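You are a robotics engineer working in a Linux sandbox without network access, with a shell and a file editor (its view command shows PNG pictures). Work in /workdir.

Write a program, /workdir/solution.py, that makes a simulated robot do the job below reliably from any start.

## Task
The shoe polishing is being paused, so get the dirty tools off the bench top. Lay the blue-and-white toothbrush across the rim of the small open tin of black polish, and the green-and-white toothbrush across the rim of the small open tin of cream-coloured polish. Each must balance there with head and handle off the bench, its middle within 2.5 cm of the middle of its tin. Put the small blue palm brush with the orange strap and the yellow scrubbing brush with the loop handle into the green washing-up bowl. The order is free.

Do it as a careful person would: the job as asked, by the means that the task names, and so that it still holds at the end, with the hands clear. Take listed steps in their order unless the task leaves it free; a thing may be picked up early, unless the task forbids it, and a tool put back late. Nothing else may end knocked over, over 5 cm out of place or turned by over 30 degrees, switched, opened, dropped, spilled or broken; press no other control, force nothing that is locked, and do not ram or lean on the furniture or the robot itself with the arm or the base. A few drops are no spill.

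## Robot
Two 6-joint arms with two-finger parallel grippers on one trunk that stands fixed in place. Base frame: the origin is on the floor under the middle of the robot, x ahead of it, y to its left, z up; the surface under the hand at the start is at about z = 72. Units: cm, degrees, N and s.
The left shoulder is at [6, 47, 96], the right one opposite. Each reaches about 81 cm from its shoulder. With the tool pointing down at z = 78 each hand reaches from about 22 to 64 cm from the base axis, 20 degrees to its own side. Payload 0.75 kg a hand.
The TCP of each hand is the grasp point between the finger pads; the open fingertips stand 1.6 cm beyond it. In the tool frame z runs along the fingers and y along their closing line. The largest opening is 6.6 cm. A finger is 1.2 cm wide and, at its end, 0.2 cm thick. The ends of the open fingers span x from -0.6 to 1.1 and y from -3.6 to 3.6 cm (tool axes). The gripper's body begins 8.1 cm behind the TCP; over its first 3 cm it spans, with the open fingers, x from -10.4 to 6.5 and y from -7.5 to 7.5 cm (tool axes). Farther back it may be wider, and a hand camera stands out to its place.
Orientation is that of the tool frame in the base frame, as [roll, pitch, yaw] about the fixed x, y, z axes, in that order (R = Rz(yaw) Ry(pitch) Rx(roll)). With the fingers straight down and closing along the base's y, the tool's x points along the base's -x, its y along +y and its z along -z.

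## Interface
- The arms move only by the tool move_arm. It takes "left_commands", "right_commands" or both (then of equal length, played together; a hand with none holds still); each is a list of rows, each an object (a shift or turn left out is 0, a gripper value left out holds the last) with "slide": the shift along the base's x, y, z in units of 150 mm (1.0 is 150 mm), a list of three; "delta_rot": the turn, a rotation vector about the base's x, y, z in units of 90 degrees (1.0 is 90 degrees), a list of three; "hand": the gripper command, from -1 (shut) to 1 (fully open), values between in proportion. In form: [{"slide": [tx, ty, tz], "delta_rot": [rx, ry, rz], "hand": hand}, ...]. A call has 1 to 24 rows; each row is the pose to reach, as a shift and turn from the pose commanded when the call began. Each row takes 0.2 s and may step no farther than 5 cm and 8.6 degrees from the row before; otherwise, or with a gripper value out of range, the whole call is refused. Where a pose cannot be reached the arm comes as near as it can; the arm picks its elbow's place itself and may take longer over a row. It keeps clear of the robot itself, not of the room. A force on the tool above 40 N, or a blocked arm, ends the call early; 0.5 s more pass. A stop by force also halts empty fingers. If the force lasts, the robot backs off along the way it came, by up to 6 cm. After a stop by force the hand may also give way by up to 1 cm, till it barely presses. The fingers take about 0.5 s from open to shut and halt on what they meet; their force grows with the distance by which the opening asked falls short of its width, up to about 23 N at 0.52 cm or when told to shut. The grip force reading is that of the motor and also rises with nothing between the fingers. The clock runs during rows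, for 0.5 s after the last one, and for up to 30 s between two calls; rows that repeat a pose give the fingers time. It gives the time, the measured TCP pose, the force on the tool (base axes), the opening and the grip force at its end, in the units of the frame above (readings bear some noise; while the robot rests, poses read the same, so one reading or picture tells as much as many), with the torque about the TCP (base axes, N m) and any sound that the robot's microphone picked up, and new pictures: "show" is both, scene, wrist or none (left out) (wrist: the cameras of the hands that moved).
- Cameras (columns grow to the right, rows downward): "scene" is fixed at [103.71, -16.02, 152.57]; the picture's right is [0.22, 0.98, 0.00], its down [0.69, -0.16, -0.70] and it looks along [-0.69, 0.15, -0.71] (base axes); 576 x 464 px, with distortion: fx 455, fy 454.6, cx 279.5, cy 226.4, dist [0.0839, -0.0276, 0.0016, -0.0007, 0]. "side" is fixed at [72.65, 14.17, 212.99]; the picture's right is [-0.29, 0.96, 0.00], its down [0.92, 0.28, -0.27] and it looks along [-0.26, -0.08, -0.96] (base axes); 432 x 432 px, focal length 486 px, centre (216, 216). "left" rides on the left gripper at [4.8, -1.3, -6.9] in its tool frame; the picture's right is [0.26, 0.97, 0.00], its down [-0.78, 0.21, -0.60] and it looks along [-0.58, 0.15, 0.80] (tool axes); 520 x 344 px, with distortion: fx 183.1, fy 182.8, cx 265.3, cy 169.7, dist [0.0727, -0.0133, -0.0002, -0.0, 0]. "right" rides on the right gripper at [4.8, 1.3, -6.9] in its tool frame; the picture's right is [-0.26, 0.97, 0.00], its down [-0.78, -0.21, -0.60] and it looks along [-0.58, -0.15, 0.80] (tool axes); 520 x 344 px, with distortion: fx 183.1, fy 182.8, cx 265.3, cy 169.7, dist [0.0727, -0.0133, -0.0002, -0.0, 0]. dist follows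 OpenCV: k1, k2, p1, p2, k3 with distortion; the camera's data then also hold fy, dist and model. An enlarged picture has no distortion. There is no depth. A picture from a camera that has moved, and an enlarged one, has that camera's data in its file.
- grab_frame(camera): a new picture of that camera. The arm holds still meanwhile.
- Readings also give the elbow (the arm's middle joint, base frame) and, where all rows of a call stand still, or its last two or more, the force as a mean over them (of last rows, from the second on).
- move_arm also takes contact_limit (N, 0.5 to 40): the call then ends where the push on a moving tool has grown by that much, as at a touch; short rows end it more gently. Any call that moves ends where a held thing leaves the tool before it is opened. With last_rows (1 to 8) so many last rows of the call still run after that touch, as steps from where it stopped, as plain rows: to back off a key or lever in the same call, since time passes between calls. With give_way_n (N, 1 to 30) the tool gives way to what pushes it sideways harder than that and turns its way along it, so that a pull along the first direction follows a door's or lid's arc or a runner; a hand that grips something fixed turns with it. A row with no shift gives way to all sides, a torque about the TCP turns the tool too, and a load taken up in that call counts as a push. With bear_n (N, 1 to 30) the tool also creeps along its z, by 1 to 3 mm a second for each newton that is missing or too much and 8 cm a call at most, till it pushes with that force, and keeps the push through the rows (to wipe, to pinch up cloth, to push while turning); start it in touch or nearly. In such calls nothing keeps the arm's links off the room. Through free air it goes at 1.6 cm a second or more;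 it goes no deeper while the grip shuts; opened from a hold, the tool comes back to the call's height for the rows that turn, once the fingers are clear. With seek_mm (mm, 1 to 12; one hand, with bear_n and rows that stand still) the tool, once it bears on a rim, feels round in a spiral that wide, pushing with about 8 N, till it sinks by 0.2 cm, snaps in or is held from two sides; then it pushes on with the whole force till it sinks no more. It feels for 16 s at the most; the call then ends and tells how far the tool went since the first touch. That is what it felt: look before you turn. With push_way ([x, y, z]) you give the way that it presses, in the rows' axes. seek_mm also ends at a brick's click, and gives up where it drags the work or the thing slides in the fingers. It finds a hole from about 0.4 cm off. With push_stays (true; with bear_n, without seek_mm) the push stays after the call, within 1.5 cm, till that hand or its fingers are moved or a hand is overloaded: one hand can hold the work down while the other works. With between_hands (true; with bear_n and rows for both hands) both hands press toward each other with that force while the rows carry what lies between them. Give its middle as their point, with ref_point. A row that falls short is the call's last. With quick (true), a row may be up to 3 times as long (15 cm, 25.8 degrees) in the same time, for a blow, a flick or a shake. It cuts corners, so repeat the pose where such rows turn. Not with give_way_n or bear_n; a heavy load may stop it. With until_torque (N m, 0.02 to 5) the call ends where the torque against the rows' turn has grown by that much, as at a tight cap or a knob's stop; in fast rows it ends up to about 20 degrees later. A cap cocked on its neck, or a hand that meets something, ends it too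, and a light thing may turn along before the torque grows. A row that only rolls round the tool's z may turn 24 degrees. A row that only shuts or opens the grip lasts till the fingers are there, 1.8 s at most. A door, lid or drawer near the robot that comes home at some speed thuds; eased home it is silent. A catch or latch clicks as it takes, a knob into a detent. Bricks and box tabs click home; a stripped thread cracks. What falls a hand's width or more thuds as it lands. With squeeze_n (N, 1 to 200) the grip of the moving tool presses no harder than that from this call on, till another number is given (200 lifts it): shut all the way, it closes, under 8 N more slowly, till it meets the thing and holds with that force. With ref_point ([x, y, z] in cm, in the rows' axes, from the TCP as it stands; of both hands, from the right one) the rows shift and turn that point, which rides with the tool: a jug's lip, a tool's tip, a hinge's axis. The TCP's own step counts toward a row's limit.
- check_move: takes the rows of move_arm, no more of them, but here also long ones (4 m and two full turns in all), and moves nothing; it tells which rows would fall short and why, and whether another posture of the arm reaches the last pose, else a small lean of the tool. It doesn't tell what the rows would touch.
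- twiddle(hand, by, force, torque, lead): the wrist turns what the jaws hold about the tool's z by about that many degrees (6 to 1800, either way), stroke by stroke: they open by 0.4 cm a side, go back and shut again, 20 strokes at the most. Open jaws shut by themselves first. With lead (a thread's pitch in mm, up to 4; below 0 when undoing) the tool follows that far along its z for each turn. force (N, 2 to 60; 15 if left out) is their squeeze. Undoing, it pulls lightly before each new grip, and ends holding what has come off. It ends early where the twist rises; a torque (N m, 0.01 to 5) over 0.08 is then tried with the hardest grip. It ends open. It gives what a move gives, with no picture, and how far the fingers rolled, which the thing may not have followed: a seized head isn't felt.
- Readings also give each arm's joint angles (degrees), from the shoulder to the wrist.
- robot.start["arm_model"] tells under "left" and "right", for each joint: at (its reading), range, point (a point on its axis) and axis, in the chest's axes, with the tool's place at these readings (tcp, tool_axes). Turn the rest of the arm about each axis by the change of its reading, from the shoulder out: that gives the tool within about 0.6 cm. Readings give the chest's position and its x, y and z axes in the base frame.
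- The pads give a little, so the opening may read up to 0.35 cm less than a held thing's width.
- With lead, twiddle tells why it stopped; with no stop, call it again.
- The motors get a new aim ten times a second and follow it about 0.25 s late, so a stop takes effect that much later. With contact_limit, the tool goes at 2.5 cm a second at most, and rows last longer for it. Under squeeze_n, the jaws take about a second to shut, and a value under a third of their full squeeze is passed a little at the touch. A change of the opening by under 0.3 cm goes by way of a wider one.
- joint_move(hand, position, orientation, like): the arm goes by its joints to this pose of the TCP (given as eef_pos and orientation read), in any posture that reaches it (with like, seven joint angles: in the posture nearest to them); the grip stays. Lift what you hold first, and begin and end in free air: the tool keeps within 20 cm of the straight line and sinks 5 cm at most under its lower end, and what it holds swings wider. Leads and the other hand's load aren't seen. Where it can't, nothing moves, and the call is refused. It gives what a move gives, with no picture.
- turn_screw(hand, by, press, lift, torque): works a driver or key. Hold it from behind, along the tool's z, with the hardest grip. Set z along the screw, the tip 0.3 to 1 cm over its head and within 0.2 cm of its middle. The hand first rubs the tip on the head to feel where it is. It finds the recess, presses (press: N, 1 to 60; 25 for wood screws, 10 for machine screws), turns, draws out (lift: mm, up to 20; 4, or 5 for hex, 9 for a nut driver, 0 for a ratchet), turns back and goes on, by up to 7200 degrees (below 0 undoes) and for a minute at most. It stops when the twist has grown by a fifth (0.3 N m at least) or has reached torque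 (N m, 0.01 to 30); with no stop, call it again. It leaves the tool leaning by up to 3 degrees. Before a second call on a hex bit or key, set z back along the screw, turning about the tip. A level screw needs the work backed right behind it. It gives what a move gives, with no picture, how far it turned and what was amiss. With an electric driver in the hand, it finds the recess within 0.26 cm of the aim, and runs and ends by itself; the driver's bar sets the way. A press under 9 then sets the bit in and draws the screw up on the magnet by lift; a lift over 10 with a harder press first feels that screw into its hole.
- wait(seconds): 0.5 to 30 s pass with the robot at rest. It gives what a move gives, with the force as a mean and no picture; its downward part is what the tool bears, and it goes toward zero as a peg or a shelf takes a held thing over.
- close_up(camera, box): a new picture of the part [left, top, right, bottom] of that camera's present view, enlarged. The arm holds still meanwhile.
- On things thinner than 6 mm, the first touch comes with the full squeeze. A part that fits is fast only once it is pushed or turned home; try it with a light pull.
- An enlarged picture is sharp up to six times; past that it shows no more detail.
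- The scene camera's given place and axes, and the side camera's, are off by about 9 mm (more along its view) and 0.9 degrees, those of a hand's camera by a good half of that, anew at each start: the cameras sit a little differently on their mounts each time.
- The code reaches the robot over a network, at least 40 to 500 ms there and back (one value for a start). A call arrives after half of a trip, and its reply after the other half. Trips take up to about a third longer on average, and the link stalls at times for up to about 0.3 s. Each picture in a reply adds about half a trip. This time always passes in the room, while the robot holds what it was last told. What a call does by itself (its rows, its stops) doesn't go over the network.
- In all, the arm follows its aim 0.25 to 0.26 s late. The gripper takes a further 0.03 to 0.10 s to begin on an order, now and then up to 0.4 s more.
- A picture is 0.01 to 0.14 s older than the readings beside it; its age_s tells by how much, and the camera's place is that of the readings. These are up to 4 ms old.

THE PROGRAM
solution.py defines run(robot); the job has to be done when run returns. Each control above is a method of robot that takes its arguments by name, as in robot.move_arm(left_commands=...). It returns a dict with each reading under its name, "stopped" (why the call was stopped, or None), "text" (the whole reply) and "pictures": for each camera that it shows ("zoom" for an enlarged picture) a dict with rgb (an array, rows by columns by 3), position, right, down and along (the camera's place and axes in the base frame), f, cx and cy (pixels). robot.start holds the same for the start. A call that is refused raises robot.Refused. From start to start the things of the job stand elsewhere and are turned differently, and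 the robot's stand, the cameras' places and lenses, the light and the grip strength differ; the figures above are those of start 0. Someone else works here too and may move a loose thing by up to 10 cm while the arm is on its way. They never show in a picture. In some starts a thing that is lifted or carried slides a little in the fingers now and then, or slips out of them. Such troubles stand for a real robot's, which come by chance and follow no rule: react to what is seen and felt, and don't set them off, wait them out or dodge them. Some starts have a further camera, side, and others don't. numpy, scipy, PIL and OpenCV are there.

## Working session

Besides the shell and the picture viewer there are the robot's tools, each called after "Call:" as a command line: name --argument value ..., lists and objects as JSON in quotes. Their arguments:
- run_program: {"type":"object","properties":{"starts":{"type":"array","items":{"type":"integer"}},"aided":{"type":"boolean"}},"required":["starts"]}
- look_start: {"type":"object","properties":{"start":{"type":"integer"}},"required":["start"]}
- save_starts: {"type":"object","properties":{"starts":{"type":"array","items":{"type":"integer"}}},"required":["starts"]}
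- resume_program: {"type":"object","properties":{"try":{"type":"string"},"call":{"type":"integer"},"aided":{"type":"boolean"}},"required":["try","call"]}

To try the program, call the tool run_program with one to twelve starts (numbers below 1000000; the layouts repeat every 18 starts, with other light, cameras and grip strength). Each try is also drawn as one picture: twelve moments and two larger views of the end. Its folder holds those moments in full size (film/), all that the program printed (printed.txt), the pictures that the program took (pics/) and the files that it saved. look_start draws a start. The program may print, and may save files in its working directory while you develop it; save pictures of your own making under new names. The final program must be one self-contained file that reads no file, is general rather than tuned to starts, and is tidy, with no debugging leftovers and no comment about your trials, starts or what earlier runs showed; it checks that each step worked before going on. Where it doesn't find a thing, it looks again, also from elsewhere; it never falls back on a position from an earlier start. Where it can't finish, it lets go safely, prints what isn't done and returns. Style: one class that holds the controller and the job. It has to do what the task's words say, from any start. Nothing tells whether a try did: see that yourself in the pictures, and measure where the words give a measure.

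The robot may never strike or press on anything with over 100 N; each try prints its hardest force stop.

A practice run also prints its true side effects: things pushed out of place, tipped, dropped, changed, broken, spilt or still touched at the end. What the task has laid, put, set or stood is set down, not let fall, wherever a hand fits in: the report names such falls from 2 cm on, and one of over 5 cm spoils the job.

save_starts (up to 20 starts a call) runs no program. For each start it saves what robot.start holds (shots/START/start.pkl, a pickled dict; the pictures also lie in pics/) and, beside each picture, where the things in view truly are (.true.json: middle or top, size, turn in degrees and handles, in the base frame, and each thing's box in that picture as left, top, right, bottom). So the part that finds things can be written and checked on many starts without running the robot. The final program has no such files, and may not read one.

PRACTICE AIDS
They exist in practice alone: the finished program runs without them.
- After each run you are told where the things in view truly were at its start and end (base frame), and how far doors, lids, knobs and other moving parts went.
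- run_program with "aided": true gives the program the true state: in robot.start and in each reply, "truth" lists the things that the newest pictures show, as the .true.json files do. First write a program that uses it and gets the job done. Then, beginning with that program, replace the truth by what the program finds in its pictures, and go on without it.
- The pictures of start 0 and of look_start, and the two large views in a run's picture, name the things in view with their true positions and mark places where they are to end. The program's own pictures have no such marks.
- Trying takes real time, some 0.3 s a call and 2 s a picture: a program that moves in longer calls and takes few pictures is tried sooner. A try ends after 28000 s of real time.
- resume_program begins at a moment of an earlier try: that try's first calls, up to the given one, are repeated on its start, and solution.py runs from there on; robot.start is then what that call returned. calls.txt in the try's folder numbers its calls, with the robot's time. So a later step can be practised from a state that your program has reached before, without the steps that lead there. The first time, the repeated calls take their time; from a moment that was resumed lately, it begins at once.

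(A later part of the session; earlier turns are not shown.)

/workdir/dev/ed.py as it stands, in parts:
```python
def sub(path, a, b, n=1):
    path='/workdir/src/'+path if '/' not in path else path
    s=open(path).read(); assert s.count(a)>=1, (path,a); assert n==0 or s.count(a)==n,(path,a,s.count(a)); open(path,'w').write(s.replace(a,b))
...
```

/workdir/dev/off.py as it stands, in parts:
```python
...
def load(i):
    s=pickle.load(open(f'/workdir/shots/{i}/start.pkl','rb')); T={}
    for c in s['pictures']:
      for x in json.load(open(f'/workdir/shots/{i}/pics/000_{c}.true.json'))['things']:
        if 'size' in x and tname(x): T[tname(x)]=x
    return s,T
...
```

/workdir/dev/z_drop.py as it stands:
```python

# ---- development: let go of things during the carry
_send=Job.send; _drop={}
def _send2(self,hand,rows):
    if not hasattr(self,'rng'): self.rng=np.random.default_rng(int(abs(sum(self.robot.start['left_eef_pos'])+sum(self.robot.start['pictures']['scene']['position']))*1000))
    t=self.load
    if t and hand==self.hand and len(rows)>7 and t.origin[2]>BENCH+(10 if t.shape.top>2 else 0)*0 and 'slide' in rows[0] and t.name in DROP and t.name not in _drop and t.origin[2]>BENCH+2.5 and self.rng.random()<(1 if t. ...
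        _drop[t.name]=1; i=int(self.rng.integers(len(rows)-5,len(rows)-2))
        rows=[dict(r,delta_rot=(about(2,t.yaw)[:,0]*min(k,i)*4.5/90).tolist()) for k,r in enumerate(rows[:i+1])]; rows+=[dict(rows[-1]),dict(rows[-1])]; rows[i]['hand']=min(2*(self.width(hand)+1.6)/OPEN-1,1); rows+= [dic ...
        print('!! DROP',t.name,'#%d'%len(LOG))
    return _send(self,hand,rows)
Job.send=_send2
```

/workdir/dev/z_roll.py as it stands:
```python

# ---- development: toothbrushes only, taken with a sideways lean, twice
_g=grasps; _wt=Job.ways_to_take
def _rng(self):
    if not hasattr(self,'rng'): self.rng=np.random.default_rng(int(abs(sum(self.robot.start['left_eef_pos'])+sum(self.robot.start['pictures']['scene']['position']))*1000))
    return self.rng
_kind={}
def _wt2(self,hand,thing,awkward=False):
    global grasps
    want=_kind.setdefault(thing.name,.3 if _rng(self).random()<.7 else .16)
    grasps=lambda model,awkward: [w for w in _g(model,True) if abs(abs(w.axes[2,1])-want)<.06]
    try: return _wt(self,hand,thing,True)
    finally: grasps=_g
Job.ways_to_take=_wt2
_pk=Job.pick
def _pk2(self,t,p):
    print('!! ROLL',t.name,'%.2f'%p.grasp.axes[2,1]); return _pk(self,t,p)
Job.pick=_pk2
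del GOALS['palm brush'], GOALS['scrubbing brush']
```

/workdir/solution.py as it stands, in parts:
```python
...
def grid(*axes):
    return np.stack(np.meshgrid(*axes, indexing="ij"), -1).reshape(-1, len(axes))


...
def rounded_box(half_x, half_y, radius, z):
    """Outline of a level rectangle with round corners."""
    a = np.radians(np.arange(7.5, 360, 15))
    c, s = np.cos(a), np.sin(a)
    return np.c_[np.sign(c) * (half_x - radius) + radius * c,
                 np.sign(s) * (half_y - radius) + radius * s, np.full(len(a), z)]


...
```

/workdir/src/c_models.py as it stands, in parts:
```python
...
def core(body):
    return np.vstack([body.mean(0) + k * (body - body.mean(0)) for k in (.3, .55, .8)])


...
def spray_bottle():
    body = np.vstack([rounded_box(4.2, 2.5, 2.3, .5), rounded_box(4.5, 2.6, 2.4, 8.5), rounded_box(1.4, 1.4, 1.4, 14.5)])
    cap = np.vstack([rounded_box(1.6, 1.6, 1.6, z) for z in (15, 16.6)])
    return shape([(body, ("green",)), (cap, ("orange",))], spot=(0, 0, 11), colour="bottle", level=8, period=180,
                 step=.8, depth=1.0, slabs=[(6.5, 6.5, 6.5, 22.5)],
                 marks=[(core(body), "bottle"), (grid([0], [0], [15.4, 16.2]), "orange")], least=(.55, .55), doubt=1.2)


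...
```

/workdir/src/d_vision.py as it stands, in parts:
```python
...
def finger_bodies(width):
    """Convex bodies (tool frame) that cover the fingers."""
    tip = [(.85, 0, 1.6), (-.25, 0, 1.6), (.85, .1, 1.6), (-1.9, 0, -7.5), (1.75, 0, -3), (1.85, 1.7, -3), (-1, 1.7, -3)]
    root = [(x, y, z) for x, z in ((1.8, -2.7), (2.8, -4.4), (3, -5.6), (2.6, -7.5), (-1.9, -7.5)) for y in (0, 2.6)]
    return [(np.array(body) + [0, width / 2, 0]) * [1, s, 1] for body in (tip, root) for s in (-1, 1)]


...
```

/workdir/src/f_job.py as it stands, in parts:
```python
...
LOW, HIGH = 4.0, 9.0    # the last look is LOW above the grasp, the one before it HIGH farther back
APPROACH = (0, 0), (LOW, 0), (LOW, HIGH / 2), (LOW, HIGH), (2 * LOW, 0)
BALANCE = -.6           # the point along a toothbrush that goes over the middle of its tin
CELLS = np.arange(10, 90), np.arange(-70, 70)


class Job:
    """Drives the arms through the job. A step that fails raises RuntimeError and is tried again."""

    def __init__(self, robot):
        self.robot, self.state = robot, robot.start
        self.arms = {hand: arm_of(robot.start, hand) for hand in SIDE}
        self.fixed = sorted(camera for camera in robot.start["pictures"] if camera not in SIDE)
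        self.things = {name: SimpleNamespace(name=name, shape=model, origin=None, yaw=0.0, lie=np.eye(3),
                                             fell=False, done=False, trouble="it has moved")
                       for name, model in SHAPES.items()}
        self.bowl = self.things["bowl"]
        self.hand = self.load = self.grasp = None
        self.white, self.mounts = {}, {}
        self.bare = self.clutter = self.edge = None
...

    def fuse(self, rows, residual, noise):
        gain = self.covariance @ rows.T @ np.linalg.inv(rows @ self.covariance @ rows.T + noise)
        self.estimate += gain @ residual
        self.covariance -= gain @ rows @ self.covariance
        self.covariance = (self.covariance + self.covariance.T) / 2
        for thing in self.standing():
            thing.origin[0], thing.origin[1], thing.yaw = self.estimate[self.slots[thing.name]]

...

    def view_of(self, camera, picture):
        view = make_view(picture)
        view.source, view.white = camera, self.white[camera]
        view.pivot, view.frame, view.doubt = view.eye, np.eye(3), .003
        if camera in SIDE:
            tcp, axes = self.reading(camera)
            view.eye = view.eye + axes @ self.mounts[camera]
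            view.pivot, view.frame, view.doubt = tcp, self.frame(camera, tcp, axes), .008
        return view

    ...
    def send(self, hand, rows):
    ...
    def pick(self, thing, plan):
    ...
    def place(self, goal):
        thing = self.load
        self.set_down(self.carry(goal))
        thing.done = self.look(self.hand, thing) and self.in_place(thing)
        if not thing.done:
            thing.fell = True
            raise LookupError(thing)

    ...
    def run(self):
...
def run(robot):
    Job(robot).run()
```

```bash
cd /workdir && sed -n 440,870p src/f_job.py; cat dev/build.py dev/ed.py
```

```text
        way = [(rise, 0) for rise in (0, top, 3, 6, 9, 13) if rise <= top]
        spared = () if spots.goal in (None, self.bowl) else (spots.goal.name,)
        cost[ok] += self.way_cost(hand, tcp[ok], axes[ok], way, thing.shape.grip.opening, spared + (thing.name,),
                                  (limit - cost)[ok])
        return np.where(ok, cost, BLOCKED + cost)

    def hover_height(self, goal):
        return goal.shape.top + 3 if goal is self.bowl else LOW + 1

    def best_plan(self, thing, spots, ways):
        """The cheapest hand, grasp and spot, given each hand's grasps; None if there is none."""
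        best, limit = None, BLOCKED
        for hand, grasp in sorted(((h, g) for h in ways for g in ways[h]), key=lambda way: way[1].cost):
            if grasp.cost < limit and len(spots.cost):
                cost = self.lay_costs(hand, thing, spots, grasp, limit)
                i = cost.argmin()
                if cost[i] < limit:
                    best = SimpleNamespace(hand=hand, grasp=grasp, goal=spots.goal, origin=spots.origins[i],
                                           yaw=spots.yaws[i], cost=cost[i])
                    limit = cost[i]
        return best

    def goal_spots(self, thing):
        """The spots at a thing's goal. In the bowl they leave room for a brush that is yet to come."""
        spots = self.spots(thing, self.things[GOALS[thing.name]])
        for other in self.standing(but=thing):
            if spots.goal is self.bowl and GOALS.get(other.name) == "bowl" and not other.done:
                theirs = self.spots(other, self.bowl)
                costs = np.full(len(theirs.cost), 20.0)
                for hand in SIDE:
                    for grasp in self.ways_to_take(hand, other)[:10]:
                        costs = np.minimum(costs, self.lay_costs(hand, other, theirs, grasp, 20))
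                points = spots.origins[:, None] + apply(about(2, spots.yaws), hull_points(thing.shape))
                room = np.full(len(spots.cost), 20.0)
                for i in np.argsort(costs)[:160]:
                    there = SimpleNamespace(**{**vars(other), "origin": theirs.origins[i], "yaw": theirs.yaws[i]})
                    room = np.minimum(room, costs[i] + crowding(distance_to(there, points).min(1), 1.5))
                spots.cost = spots.cost + room - room.min()
        return spots

    def relay_spots(self, thing, taker):
        """Spots on the bench from which the given hand can take a thing on to its goal."""
        spots, goal = self.spots(thing, None), self.goal_spots(thing)
        onward = np.full(len(spots.cost), BLOCKED)
        for grasp in grasps(thing.shape)[::3]:
            grasp.roll = 0
            cost = self.lay_costs(taker, thing, goal, grasp, 20).min(initial=BLOCKED)
            if cost < BLOCKED:
                tcp, axes = tool_pose(spots.origins, spots.yaws, grasp)
                onward = np.minimum(onward, cost + self.take_cost(taker, thing, tcp, axes))
        spots.cost = spots.cost + onward
        return spots

    def plan(self, thing):
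        """Straight to the goal if a hand can do that with room to spare, else by way of the bench."""
        self.map_clutter()
        ways = {hand: self.ways_to_take(hand, thing) for hand in SIDE}
        if all(way.cost > 10 for hand in SIDE for way in ways[hand]):
            ways = {hand: self.ways_to_take(hand, thing, awkward=True) for hand in SIDE}
        best = self.best_plan(thing, self.goal_spots(thing), ways)
        if best is None or best.cost > 30:
            for giver, taker in (("left", "right"), ("right", "left")):
                if ways[giver]:
                    relay = self.best_plan(thing, self.relay_spots(thing, taker), {giver: ways[giver]})
                    if relay and (best is None or relay.cost + 15 < best.cost):
                        best = relay
        return best

    def plan_push(self, thing):
        """How to push a thing that no grasp fits toward a place where one does; None if there is no way."""
        hand = max(SIDE, key=lambda hand: SIDE[hand] * thing.origin[1])
        spots = self.relay_spots(thing, hand)
        spots.cost += np.abs(wrap(spots.yaws - thing.yaw, 180))
        yaw, lean = grid(np.arange(0, 360, 15), span(56, 8)).T
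        axes, pushes = about(2, yaw) @ about(1, lean) @ DOWN, []
        for turn, length in grid(np.arange(0, 360, 15), [7, 12, 17]):
            way = about(2, thing.yaw + turn)[:, 0]
            behind = thing.origin + .3 * UP - np.outer(np.arange(0, 14, .2), way)
            tcp = behind[np.argmax(distance_to(thing, behind) > 2.5)] - apply(axes, TIP)
            near = np.linalg.norm(spots.origins - thing.origin - length * way, axis=1) < 2.5
            cost = spots.cost[near].min(initial=BLOCKED) + 2 * length + (lean / 24) ** 2
            shift = (length + 2) * way
            for share, steps in ((0, APPROACH), (.4, APPROACH[:1]), (1, APPROACH[:2])):
                spared = (thing.name,) if share else ()
                cost += self.way_cost(hand, tcp + share * shift, axes, steps, 0, spared, BLOCKED - cost)
            i = cost.argmin()
            pushes.append(SimpleNamespace(hand=hand, tcp=tcp[i], axes=axes[i], shift=shift, cost=cost[i]))
        return min((push for push in pushes if push.cost < BLOCKED), key=lambda push: push.cost, default=None)

    # -------------------------------------------------------------- moving

    def send(self, hand, rows):
        before = self.reading(hand)
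        self.state = self.robot.move_arm(**{hand + "_commands": rows})
        after = self.reading(hand)
        self.drift(hand, np.linalg.norm(after[0] - before[0]) + .3 * np.linalg.norm(rotvec(after[1] @ before[1].T)))
        if self.load and hand == self.hand:
            thing, (tcp, axes) = self.load, self.pose(hand)
            own = axes @ self.grasp.axes.T
            thing.origin, thing.yaw = tcp - own @ self.grasp.tcp, heading(own[:, 0])
            thing.lie = about(2, -thing.yaw) @ own
            if self.width(hand) < .4:
                self.let_go()
                thing.fell = True
                raise LookupError(thing)
        if self.state["stopped"]:
            raise RuntimeError(self.state["stopped"])

    def follow(self, hand, tcps, axes, pace=3.0):
        """Leads the tool along straight lines through poses."""
        steps = [self.reading(hand)]
        for tcp, turned in zip(*self.as_read(hand, np.reshape(tcps, (-1, 3)), np.reshape(axes, (-1, 3, 3)))):
            last, last_axes = steps[-1]
            turn = rotvec(turned @ last_axes.T)
            n = int(max(np.linalg.norm(tcp - last) / pace, np.linalg.norm(turn) / 7.5)) + 1
            steps += [(last + k * (tcp - last), rotation(k * turn) @ last_axes) for k in np.arange(1, n + 1) / n]
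        steps += steps[-1:] * 2
        for i in range(0, len(steps) - 1, 22):
            base, base_axes = steps[i]
            self.send(hand, [{"slide": ((tcp - base) / 15).tolist(),
                              "delta_rot": (rotvec(turned @ base_axes.T) / 90).tolist()}
                             for tcp, turned in steps[i + 1:i + 23]])

    def settle(self, hand, tcp, axes, within, tries=3):
        """Corrects until the tool is over a place, and not below it."""
        for _ in range(tries):
            now, turned = self.pose(hand)
            if np.hypot(*(tcp - now)[:2]) < within and now[2] > tcp[2] - .7 \
                    and np.linalg.norm(rotvec(axes @ turned.T)) < 2 + 2 * within:
                break
            self.follow(hand, [tcp[0], tcp[1], tcp[2] if now[2] < tcp[2] - .7 else now[2]], axes)

    def rise(self, hand, height):
        tcp, axes = self.pose(hand)
        self.follow(hand, tcp + height * UP, axes, pace=2.0)
        self.settle(hand, tcp + height * UP, axes, 1.0, tries=1)

    def travel(self, hand, tcp, axes):
        """Goes to a pose at the lowest height that is clear, turning the way that the wrist allows."""
        self.map_clutter()
        start, start_axes = self.pose(hand)
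        change, tool = axes @ start_axes.T, self.arms[hand].tool
        spin = np.degrees(np.arctan2(change[1, 0] - change[0, 1], change[0, 0] + change[1, 1]))
        tilt = rotvec(about(2, -spin) @ change)
        routes = []
        for turn in (spin, spin - np.copysign(360, spin)):
            count = max(np.linalg.norm(tcp - start) / 2.8, np.hypot(turn, np.linalg.norm(tilt)) / 6.5)
            share = np.linspace(0, 1, int(count) + 2)
            turned = about(2, share * turn) @ rotation(np.outer(share, tilt)) @ start_axes
            line = np.linspace(start, tcp, len(share))
            path = line + tool * (turned[..., 2] - np.linspace(start_axes[:, 2], axes[:, 2], len(share)))
            for height in np.arange(line[:, 2].min(), max(BENCH + 40, line[:, 2].max() + 1), 2.0):
                path = np.c_[path[:, :2], np.maximum(line[:, 2], height)]
                cost = self.pose_cost(hand, path - UP, turned, self.width(hand), carried=bool(self.load))
                routes.append((cost.max() + cost.mean() + .15 * height + abs(turn) / 90, path, turned))
        _, path, turned = min(routes, key=lambda route: route[0])
        if path[0, 2] > start[2] + .3:
            self.rise(hand, path[0, 2] - start[2])
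        self.follow(hand, path[1:], turned[1:], pace=4.5)
        if path[-1, 2] > tcp[2] + .3:
            self.settle(hand, path[-1], axes, 1.0, tries=1)
            self.follow(hand, tcp, axes)

    def lower(self, hand, tcp, axes, beyond):
        """Lowers the tool to a pose, and by as much as `beyond` past it, until it touches.

        Returns how high over the pose it touched, or None."""
        free_force, pressed = 5.0, 0
        for _ in range(40):
            now = self.pose(hand)[0]
            left = now[2] - tcp[2]
            if left + beyond < .15:
                break
            step = min(np.clip(left - 1.1, .35, 3.5), left + beyond)
            self.follow(hand, now - step * UP if pressed else tcp + (left - step) * UP, axes, pace=1.2)
            height, force = self.pose(hand)[0][2] - tcp[2], self.state[hand + "_ft_force"][2]
            stalled = left - height < .45 * step
            if stalled and "out of reach" in self.state["text"]:
                if height < .4:
                    break
                raise self.shun(tcp, axes, RuntimeError("the arm doesn't reach down far enough"))
            pressed = pressed + 1 if stalled and force > 7 else 0
            if not stalled and force < 11:
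                free_force = max(free_force, force)
            elif force > (max(free_force + 2.5, 8.5) if step < 1 else 13) or pressed > 2:
                self.relieve(hand)
                return height
        if self.state[hand + "_ft_force"][2] > 8.5:
            self.relieve(hand)
        return None

    def relieve(self, hand):
        """Eases the tool up until it no longer presses down, learning the arm's stiffness on the way."""
        force, stiffness = self.state[hand + "_ft_force"][2], 38.0
        for _ in range(5):
            if force < -1:
                break
            tcp, axes = self.pose(hand)
            step, before = (force + 5) / stiffness, force
            self.follow(hand, tcp + step * UP, axes)
            force = self.state[hand + "_ft_force"][2]
            stiffness = np.clip((before - force) / step, 17, 50)

    def set_fingers(self, hand, width):
        self.send(hand, [{"hand": 2 * width / OPEN - 1}] * 2)

    def let_go(self):
        thing, self.load = self.load, None
        thing.lie = np.eye(3)
        self.reset(thing, [*thing.origin[:2], self.support(thing, thing.shape, thing.origin)], thing.yaw)

    def park(self, hand):
        self.travel(hand, np.array([33, 45 * SIDE[hand], BENCH + 34]), DOWN)

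    def use(self, hand):
        """Makes a hand the working one, with the other out of its way."""
        if self.hand and self.hand != hand:
            self.park(self.hand)
        self.hand = hand

    # -------------------------------------------------------------- the job

    def pick(self, thing, plan):
        hand, grasp, grip = plan.hand, plan.grasp, thing.shape.grip
        self.use(hand)
        self.set_fingers(hand, grip.opening)
        for back, allowed in ((HIGH, 4.0), (0, 1.2)):
            tcp, axes = tool_pose(thing.origin, thing.yaw, grasp)
            if self.take_cost(hand, thing, tcp[None], axes[None])[0] > grasp.cost + 8:
                raise RuntimeError(f"the way to the {thing.name} has changed")
            (self.travel if back else self.follow)(hand, tcp + LOW * UP - back * axes[:, 2], axes)
            if not self.look(hand, thing):
                raise self.shun(tcp, axes, LookupError(thing))
            now, turned = tool_pose(thing.origin, thing.yaw, grasp)
            if thing.shape.grip is not grip or np.hypot(*(now - tcp)[:2]) > allowed \
                    or np.linalg.norm(rotvec(turned @ axes.T)) > 8 * allowed:
                raise RuntimeError(f"the {thing.name} has moved")
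        tcp, axes = now, turned
        self.settle(hand, tcp + 2 * UP, axes, .2, tries=4)
        to_floor = grip.point[2] - grip.past < .1
        touch = self.lower(hand, tcp, axes, 1.2 if to_floor else 0)
        if touch is not None and touch > min(grip.past + .45, 1.5):
            raise self.shun(tcp, axes, RuntimeError(f"the fingers met something over the {thing.name}"))
        if to_floor and abs(axes[2, 1]) > .12:      # leaning sideways, the tips rise off the bench as they shut
            self.set_fingers(hand, grip.width + .9)
            self.lower(hand, self.pose(hand)[0], axes, .8)
        self.set_fingers(hand, 0)
        if abs(self.width(hand) - grip.width) > .6:
            raise self.shun(tcp, axes, RuntimeError(f"the fingers missed the {thing.name}"))
        thing.yaw += grasp.skew
        if thing.shape.pitch:
            thing.origin[2] += thing.shape.lift
            thing.lie, thing.shape = about(1, thing.shape.pitch), SHAPES[thing.name]
        self.load, self.grasp = thing, self.grasp_on(thing)
        self.rise(hand, LOW)

    def nudge(self, thing, push):
        """Pushes a thing along the bench with the shut fingertips."""
        hand, axes = push.hand, push.axes
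        self.use(hand)
        self.travel(hand, push.tcp + LOW * UP - HIGH * axes[:, 2], axes)
        was = thing.origin.copy()
        if self.look(hand, thing) and np.linalg.norm(thing.origin - was) < 2:
            tcp = push.tcp + thing.origin - was
            self.set_fingers(hand, 0)
            self.follow(hand, tcp + LOW * UP, axes)
            self.settle(hand, tcp + 2 * UP, axes, .3)
            if (self.lower(hand, tcp, axes, 0) or 0) > 1:
                raise self.shun(tcp, axes, RuntimeError(f"the fingers met something beside the {thing.name}"))
            thing.fell = True
            self.follow(hand, self.pose(hand)[0] + push.shift, axes, pace=.6)
            self.reset(thing, thing.origin + push.shift, thing.yaw)

    def spot_for_load(self, goal):
        """The best spot for the held thing, as it now sits in the fingers."""
        thing, hand = self.load, self.hand
        self.map_clutter()
        self.grasp = self.grasp_on(thing)
        spots = self.goal_spots(thing) if goal else self.relay_spots(thing, "left" if hand == "right" else "right")
        plan = self.best_plan(thing, spots, {hand: [self.grasp]})
        if plan is None:
            raise RuntimeError(f"there is no clear place for the {thing.name}")
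        return plan

    def set_down(self, plan):
        """Lowers the held thing from over its spot until it rests, lets go and draws back."""
        thing, hand = self.load, self.hand
        tcp, axes = tool_pose(plan.origin, plan.yaw, self.grasp)
        self.settle(hand, tcp + 2 * UP, axes, .4)
        touch = self.lower(hand, tcp, axes, .9 if thing.shape.top < 2 else .4)
        if touch is not None and touch > 3:
            raise self.shun(tcp, axes, RuntimeError(f"the {thing.name} met something on its way down"))
        self.let_go()
        self.set_fingers(hand, min(thing.shape.grip.opening, self.width(hand) + 2.2))
        self.rise(hand, LOW + 1)

    def carry(self, goal):
        """Brings the held thing over its spot, and looks there whether the goal is where it was."""
        hand, found_anew = self.hand, False
        plan = self.spot_for_load(goal)
        for _ in range(5):
            tcp, axes = tool_pose(plan.origin, plan.yaw, self.grasp)
            self.travel(hand, tcp + self.hover_height(goal) * UP, axes)
            if goal is None:
                return plan
            cameras = self.fixed if goal is self.bowl else [hand] + self.fixed
            sure = any(self.look(camera, goal) for camera in cameras) or found_anew
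            if not sure:
                self.park(hand)
                found_anew = self.find(goal)
                if not found_anew:
                    break
            plan = self.spot_for_load(goal)
            now, turned = tool_pose(plan.origin, plan.yaw, self.grasp)
            if sure and np.hypot(*(now - tcp)[:2]) < 2.5 and np.linalg.norm(rotvec(turned @ axes.T)) < 20:
                return plan
        raise RuntimeError(f"the {goal.name} isn't where it was")

    def place(self, goal):
        thing = self.load
        self.set_down(self.carry(goal))
        thing.done = self.look(self.hand, thing) and self.in_place(thing)
        if not thing.done:
            thing.fell = True
            raise LookupError(thing)

    def in_place(self, thing):
        goal = self.things[GOALS[thing.name]]
        if goal is self.bowl:
            return bool(self.in_bowl(thing.origin))
        along, across, _ = (goal.origin - thing.origin) @ about(2, thing.yaw)
        return along < 1.4 and np.hypot(along, across) < 2.1

    def recover(self):
        """After a failed step: opens an empty hand and lifts the working one clear."""
        if self.hand:
            if not self.load and self.width(self.hand) < 3.5:
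                self.set_fingers(self.hand, min(self.width(self.hand) + 2.4, OPEN))
            if self.pose(self.hand)[0][2] < BENCH + 12:
                self.rise(self.hand, LOW)

    def put_away(self, thing):
        """Brings a thing to its goal, with new tries after whatever goes wrong."""
        goal, lost, trouble = self.things[GOALS[thing.name]], None, None
        for _ in range(8):
            try:
                if trouble:
                    self.recover()
                if not self.load:
                    for needed in (goal, thing):
                        if (needed.origin is None or needed is lost) and not self.find(needed):
                            thing.trouble = f"the {needed.name} can't be seen"
                            return
                    thing.done = self.in_place(thing)
                    if thing.done:
                        return
                    plan = self.plan(thing)
                    if plan is None:
                        if lost is thing:
                            push = self.plan_push(thing)
                            if push is None:
                                thing.trouble = "no way to move it is clear"
                                return
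                            self.nudge(thing, push)
                        raise LookupError(thing)
                    lost = None
                    self.pick(thing, plan)
                self.place(plan.goal)
                return
            except LookupError as error:
                lost = error.args[0]
                trouble = f"the {lost.name} isn't where it was"
            except (RuntimeError, self.robot.Refused) as error:
                trouble = str(error)
        thing.trouble = trouble

    def give_up(self):
        """Sets a held thing down on the bare bench or, failing that, on whatever is under it."""
        thing, hand = self.load, self.hand
        plan = self.best_plan(thing, self.spots(thing, None), {hand: [self.grasp]})
        if plan:
            tcp, axes = tool_pose(plan.origin, plan.yaw, self.grasp)
            self.attempt(self.travel, hand, tcp + LOW * UP, axes)
        if self.load:
            tcp, axes = self.pose(hand)
            self.attempt(self.lower, hand, tcp + (BENCH - thing.origin[2]) * UP, axes, 2)
            self.let_go()
        self.recover()

    def attempt(self, step, *arguments):
        """Runs a step without which the job can go on."""
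        try:
            step(*arguments)
        except LookupError as error:
            print(f"A step failed: the {error.args[0].name} isn't where it was.")
        except (RuntimeError, self.robot.Refused) as error:
            print(f"A step failed: {error}.")

    def review(self):
        """Looks once more, with the hands out of the way, whether what is done has stayed so."""
        views = self.fixed_views()
        for name, goal in GOALS.items():
            thing = self.things[name]
            if thing.done:
                self.see(self.things[goal], views, 14)
                thing.done = self.in_place(thing) if self.see(thing, views, 14) or goal == "bowl" else False

    def run(self):
        self.survey()
        for hand in SIDE:
            self.attempt(self.park, hand)
            self.glance(self.grab(hand))
        things = [self.things[name] for name in GOALS]
        for _ in range(3):
            for thing in things:
                if not thing.done:
                    self.put_away(thing)
                if self.load:
                    self.attempt(self.give_up)
            if self.hand:
                self.attempt(self.park, self.hand)
            self.review()
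            if all(thing.done for thing in things):
                break
        for thing in things:
            if not thing.done:
                print(f"Not done: the {thing.name} isn't at the {GOALS[thing.name]} ({thing.trouble}).")


def run(robot):
    Job(robot).run()
import sys
s=''.join(open(f'/workdir/src/{n}.py').read() for n in ('a_head','b_geom','c_models','d_vision','e_plan','f_job'))
if 'debug' in sys.argv: s+=open('/workdir/dev/z_debug.py').read()
if 'drop' in sys.argv: s+='\nDROP=%r\n'%sys.argv[sys.argv.index('drop')+1].split(',')+open('/workdir/dev/z_drop.py').read()
if 'lean' in sys.argv: s+='\nBESIDE=%r\n'%('beside' in sys.argv)+open('/workdir/dev/z_lean.py').read()
if 'near' in sys.argv: s+=open('/workdir/dev/z_near.py').read()
if 'roll' in sys.argv: s+=open('/workdir/dev/z_roll.py').read()
if 'noside' in sys.argv: s+=open('/workdir/dev/z_noside.py').read()
open('/workdir/solution.py','w').write(s); compile(s,'s','exec'); print(s.count('\n'),'lines')
if 'resume' in sys.argv:
    s+='\nFIRST=%r\n'%sys.argv[sys.argv.index('resume')+1]+open('/workdir/dev/z_resume.py').read(); open('/workdir/solution.py','w').write(s)
def sub(path, a, b, n=1):
    path='/workdir/src/'+path if '/' not in path else path
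    s=open(path).read(); assert s.count(a)>=1, (path,a); assert n==0 or s.count(a)==n,(path,a,s.count(a)); open(path,'w').write(s.replace(a,b))
def between(path, a, b, new):
    path='/workdir/src/'+path if '/' not in path else path
    s=open(path).read(); i=s.index(a); j=s.index(b,i) if b else len(s); open(path,'w').write(s[:i]+new+s[j:])
```

```bash
cd /workdir && cat > /tmp/t.py <<'EOF'
import sys; sys.path.insert(0,'/workdir/dev')
from ed import sub
sub('c_models.py','''    body = np.vstack([rounded_box(4.2, 2.5, 2.3, .5), rounded_box(4.5, 2.6, 2.4, 8.5), rounded_box(1.4, 1.4, 1.4, 14.5)])''',
'''    body = np.vstack([rounded_box(4.2, 2.5, 2.3, .5), rounded_box(4.5, 2.6, 2.4, 8.5),
                      rounded_box(1.4, 1.4, 1.4, 14.5)])''')
sub('c_models.py','''                 marks=[(core(body), "bottle"), (grid([0], [0], [15.4, 16.2]), "orange")], least=(.55, .55), doubt=1.2)''',
'''                 marks=[(core(body), "bottle"), (grid([0], [0], [15.4, 16.2]), "orange")],
                 least=(.55, .55), doubt=1.2)''')
sub('d_vision.py','''    tip = [(.85, 0, 1.6), (-.25, 0, 1.6), (.85, .1, 1.6), (-1.9, 0, -7.5), (1.75, 0, -3), (1.85, 1.7, -3), (-1, 1.7, -3)]''',
'''    tip = [(.85, 0, 1.6), (-.25, 0, 1.6), (.85, .1, 1.6), (-1.9, 0, -7.5),
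           (1.75, 0, -3), (1.85, 1.7, -3), (-1, 1.7, -3)]''')
sub('d_vision.py','''    return best
''','''    return best

''') if open('/workdir/src/d_vision.py').read().endswith('    return best\n') and False else None
sub('f_job.py','''APPROACH = (0, 0), (LOW, 0), (LOW, HIGH / 2), (LOW, HIGH), (2 * LOW, 0)
''','''APPROACH = (0, 0), (LOW, 0), (LOW, HIGH / 2), (LOW, HIGH), (2 * LOW, 0)     # (rise, retreat) from a grasp
''')
sub('f_job.py','''CELLS = np.arange(10, 90), np.arange(-70, 70)
''','''CELLS = np.arange(10, 90), np.arange(-70, 70)       # x and y of the bench map's cells
''')
sub('f_job.py','''    def fuse(self, rows, residual, noise):
''','''    def fuse(self, rows, residual, noise):
        """One update of the Kalman filter."""
''')
sub('f_job.py','''    def view_of(self, camera, picture):
''','''    def view_of(self, camera, picture):
        """A picture with what is needed to correct its camera's pose later on."""
''')
sub('f_job.py','''    def send(self, hand, rows):
''','''    def send(self, hand, rows):
        """Runs rows and keeps track of the load. Raises LookupError if that has left the fingers."""
''')
sub('f_job.py','''    def pick(self, thing, plan):
''','''    def pick(self, thing, plan):
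        """Closes in on a thing with two looks on the way, grips it, checks the grip and lifts."""
''')
sub('f_job.py','''    def place(self, goal):
''','''    def place(self, goal):
        """Sets the held thing down at a goal (None: on the bench) and looks where it has come to lie."""
''')
sub('f_job.py','''    """Drives the arms through the job. A step that fails raises RuntimeError and is tried again."""
''','''    """Drives the arms through the job.

    A step that fails raises RuntimeError, or LookupError with a thing that has to be found again;
    it is then tried anew."""
''')
sub('f_job.py','''    def run(self):
''','''    def run(self):
        """Puts each thing away, reviews the result and makes good what isn't right."""
''')
EOF
python3 /tmp/t.py && tail -c 200 src/d_vision.py | cat -A | tail -3; head -3 src/e_plan.py | cat -A; python3 dev/build.py && awk 'length>118 {print FILENAME": "FNR": "length}' solution.py; python3 -m pyflakes solution.py 2>&1 | head; python3 -m pycodestyle --max-line-length=120 solution.py 2>&1 | head; grep -n -B3 '^# ---' solution.py | head -60
```

```text
lur(np.log(view.rgb.mean(2, dtype=np.float32) + 12), (0, 0), gap / 2.5)$
        best = shifts[np.clip(sample(grey, at + normal) - sample(grey, at - normal), -.5, .8).mean(1).argmax()]$
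    return best$
$
# ------------------------------------------------------------------ reach and clearance$
$
1469 lines
python3.13: No module named pyflakes
python3.13: No module named pycodestyle
16-SIDE = {"left": 1, "right": -1}
17-
18-
19:# ------------------------------------------------------------------ geometry
--
81-    return np.array([(x, s * y, z) for x, y, z in points for s in (1, -1)], float)
82-
83-
84:# ------------------------------------------------------------------ the things
--
196-GOALS = {"palm brush": "bowl", "scrubbing brush": "bowl",
197-         "blue toothbrush": "black tin", "green toothbrush": "cream tin"}
198-
199:# ------------------------------------------------------------------ pictures
--
437-    return min(shares)
438-
439-
440:# ------------------------------------------------------------------ the hand
--
473-        best = shifts[np.clip(sample(grey, at + normal) - sample(grey, at - normal), -.5, .8).mean(1).argmax()]
474-    return best
475-
476:# ------------------------------------------------------------------ reach and clearance
--
589-    upper, fore, tool = np.linalg.norm([elbow - shoulder, wrist - elbow, model["tcp"] - wrist], axis=1)
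590-    return SimpleNamespace(shoulder=shoulder + start["chest position"], upper=upper, fore=fore, tool=tool)
591-
592:# ------------------------------------------------------------------ the controller and the job
```

```bash
cd /workdir && for f in c_models d_vision e_plan; do echo >> src/$f.py; done; python3 dev/build.py && grep -n -B3 '^# ---' solution.py | grep -c '^[0-9]*-$'; cp -r src src_bak8; python3 dev/build.py debug; cat dev/z_debug.py | head -80
```

```text
1472 lines
12
1552 lines

# ---- development logging
import pickle, traceback, functools, time
np.set_printoptions(suppress=True, precision=2, linewidth=220)
import builtins; _count={}
_F=open('dbg.txt','w',buffering=1)
def print(*a,**k):
    builtins.print(*a,file=_F)
    if str(a[0]).startswith(('!!','Not done','A step','REVIEW')) and _count.setdefault(str(a[0])[:2],[]).append(1) is None and len(_count[str(a[0])[:2]])<14: builtins.print(*a)
LOG=[]; TRUE={}; NOTES=[]
_N={'washing up bowl':'bowl','blue palm brush':'palm brush','scrubbing brush':'scrubbing brush','tin of black polish':'black tin','tin of clear polish':'cream tin','shoe cleaner spray':'spray bottle'}
def _truth(r):
    for x in r.get('truth') or []:
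        n=_N.get(x['name']) or (('blue toothbrush' if x['centre'][1]>0 else 'green toothbrush') if x['name']=='toothbrush' else None)
        if n and 'centre' in x: TRUE[n]=x
class Proxy:
    def __init__(s,r): s.r=r; s.start=r.start; s.Refused=r.Refused; LOG.append(('start',{},r.start)); _truth(r.start)
    def __getattr__(s,n):
        def call(**kw):
            r=getattr(s.r,n)(**kw); LOG.append((n,kw,r)); _truth(r)
            if n=='move_arm' and (VERBOSE or r['stopped']):
                h='left' if 'left_commands' in kw else 'right'; rows=kw[h+'_commands']
                print('      #%d t%.1f %s n%d d%s ->%s F%s w%.2f %s'%(len(LOG)-1,r['t'],h[0],len(rows),np.array(rows[-1].get('slide',[0,0,0]))*15,r[h+'_eef_pos'],r[h+'_ft_force'],r[h+'_gripper_width'],r['stopped'] or ''))
            return r
        return call
VERBOSE=True
def _wrap(name,after):
    f=getattr(Job,name)
    @functools.wraps(f)
    def g(self,*a,**k):
        try: r=f(self,*a,**k)
        except (RuntimeError,LookupError) as e:
            if not getattr(e,'told',0): e.told=1; print('!! #%d'%(len(LOG)-1),name,('slipped' if name=='send' else 'lost') if isinstance(e,LookupError) else '',getattr(e.args[0],'name',e))
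            raise
        if after: after(self,r,*a,**k)
        return r
    setattr(Job,name,g)
def _err(t):
    x=TRUE.get(t.name)
    return '' if not x else 'err %s %.0f tilt %s z %s'%(t.origin[:2]-x['centre'][:2],wrap(t.yaw-x['yaw'],t.shape.period or 1),x.get('tilt'),x['foot_top_z'])
def _note(self,t,view,ok): NOTES.append((len(LOG)-1,view.source,view.eye,view.axes,t.name,None if t.origin is None else t.origin.copy(),t.yaw,t.lie,ok))
def _reg(self,r,t,fit,may_have_moved):
    view=fit.view
    if may_have_moved or not r: print('  #%d seen'%(len(LOG)-1),view.source,t.name+('' if fit.shape is SHAPES[t.name] else ' TOPPLED%d'%fit.shape.pitch),fit.origin,'%.0f q%.2f v%.2f c%.2f'%(fit.yaw,fit.quality,fit.visible,fit.colour),'' if r else 'GATED',_err(t),self.estimate[self.slots[view.source]])
    NOTES.append((len(LOG)-1,view.source,view.eye,view.axes,t.name,fit.origin.copy(),fit.yaw,getattr(fit,'lie',np.eye(3)),may_have_moved))
_wrap('register',_reg)
_wrap('search',lambda s,r,t,m,v,*a,**k: r or t.name=='spray bottle' or print('  #%d NOT SEEN'%(len(LOG)-1),v.source,t.name,a))
def _load(s,v,cam):
    if s.load:
        print('  #%d load'%(len(LOG)-1),cam,'at',s.load.origin,'w',s.width(s.hand),_err(s.load)); _note(s,s.load,s.aligned(v),False)
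_wrap('grab',_load)
def _plan(s,p,t): print('!! no plan',t.name) if not p else print('PLAN',t.name,p.hand,p.goal and p.goal.name,'cost %.1f take %.1f'%(p.cost,p.grasp.cost),p.grasp.tcp,p.grasp.axes[:,2],p.origin,'%.0f'%p.yaw)
_wrap('plan',_plan)
_wrap('spot_for_load',lambda s,p,g: print('  spot cost %.1f'%p.cost,p.origin,'%.0f'%p.yaw))
_wrap('lower',lambda s,r,*a,**k: print('  #%d touch'%(len(LOG)-1),r))
_wrap('pick',lambda s,r,*a: print('  picked, width',s.width(s.hand)))
_wrap('put_away',lambda s,r,t: print('== #%d'%(len(LOG)-1),t.name,'done' if t.done else 'NOT DONE','t',s.state['t'],'cpu %.0f'%time.process_time()))
_wrap('review',lambda s,r: print('REVIEW',[n for n in GOALS if not s.things[n].done]))
for _n in ('send','place','find','recover','set_down'): _wrap(_n,None)
def run(robot):
    try: Job(Proxy(robot)).run()
    except Exception: print('!!',traceback.format_exc())
    pickle.dump((LOG,NOTES),open('log.pkl','wb'))
import copy
SNAPS=[]
def _snap(name):
    f=getattr(Job,name)
    def g(self,*a,**k):
        st={k2:v for k2,v in self.state.items() if k2 not in ('pictures','text','truth')}
        view=[x for x in a if hasattr(x,'rgb')][0]
        SNAPS.append(dict(call=len(LOG)-1,fn=name,thing=(a[0].name if name=='search' else self.load.name),radius=(a[3] if len(a)>3 else k.get('radius')),toppled=[m is a[1] for m in [SHAPES[a[0].name]]+FALLEN.get(a[0].name,[])].index(True),view=view,state=st,
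          things={n:{k3:copy.deepcopy(v) for k3,v in vars(t).items() if k3!='shape'} for n,t in self.things.items()},estimate=self.estimate.copy(),covariance=self.covariance.copy(),hand=self.hand,load=self.load and self.load.name,grasp=copy.deepcopy(self.grasp),white=self.white,mounts=self.mounts,truth=copy.deepcopy(TRUE)))
        return f(self,*a,**k)
    setattr(Job,name,g)
_snap('search')
_run=run
def run(robot):
    _run(robot); pickle.dump(SNAPS,open('snaps.pkl','wb'))
_wrap('plan_push',lambda s,p,t: print('!! PUSH',p and (p.tcp,p.axes[:,2],p.shift,round(p.cost))))
_wrap('nudge',None)
```

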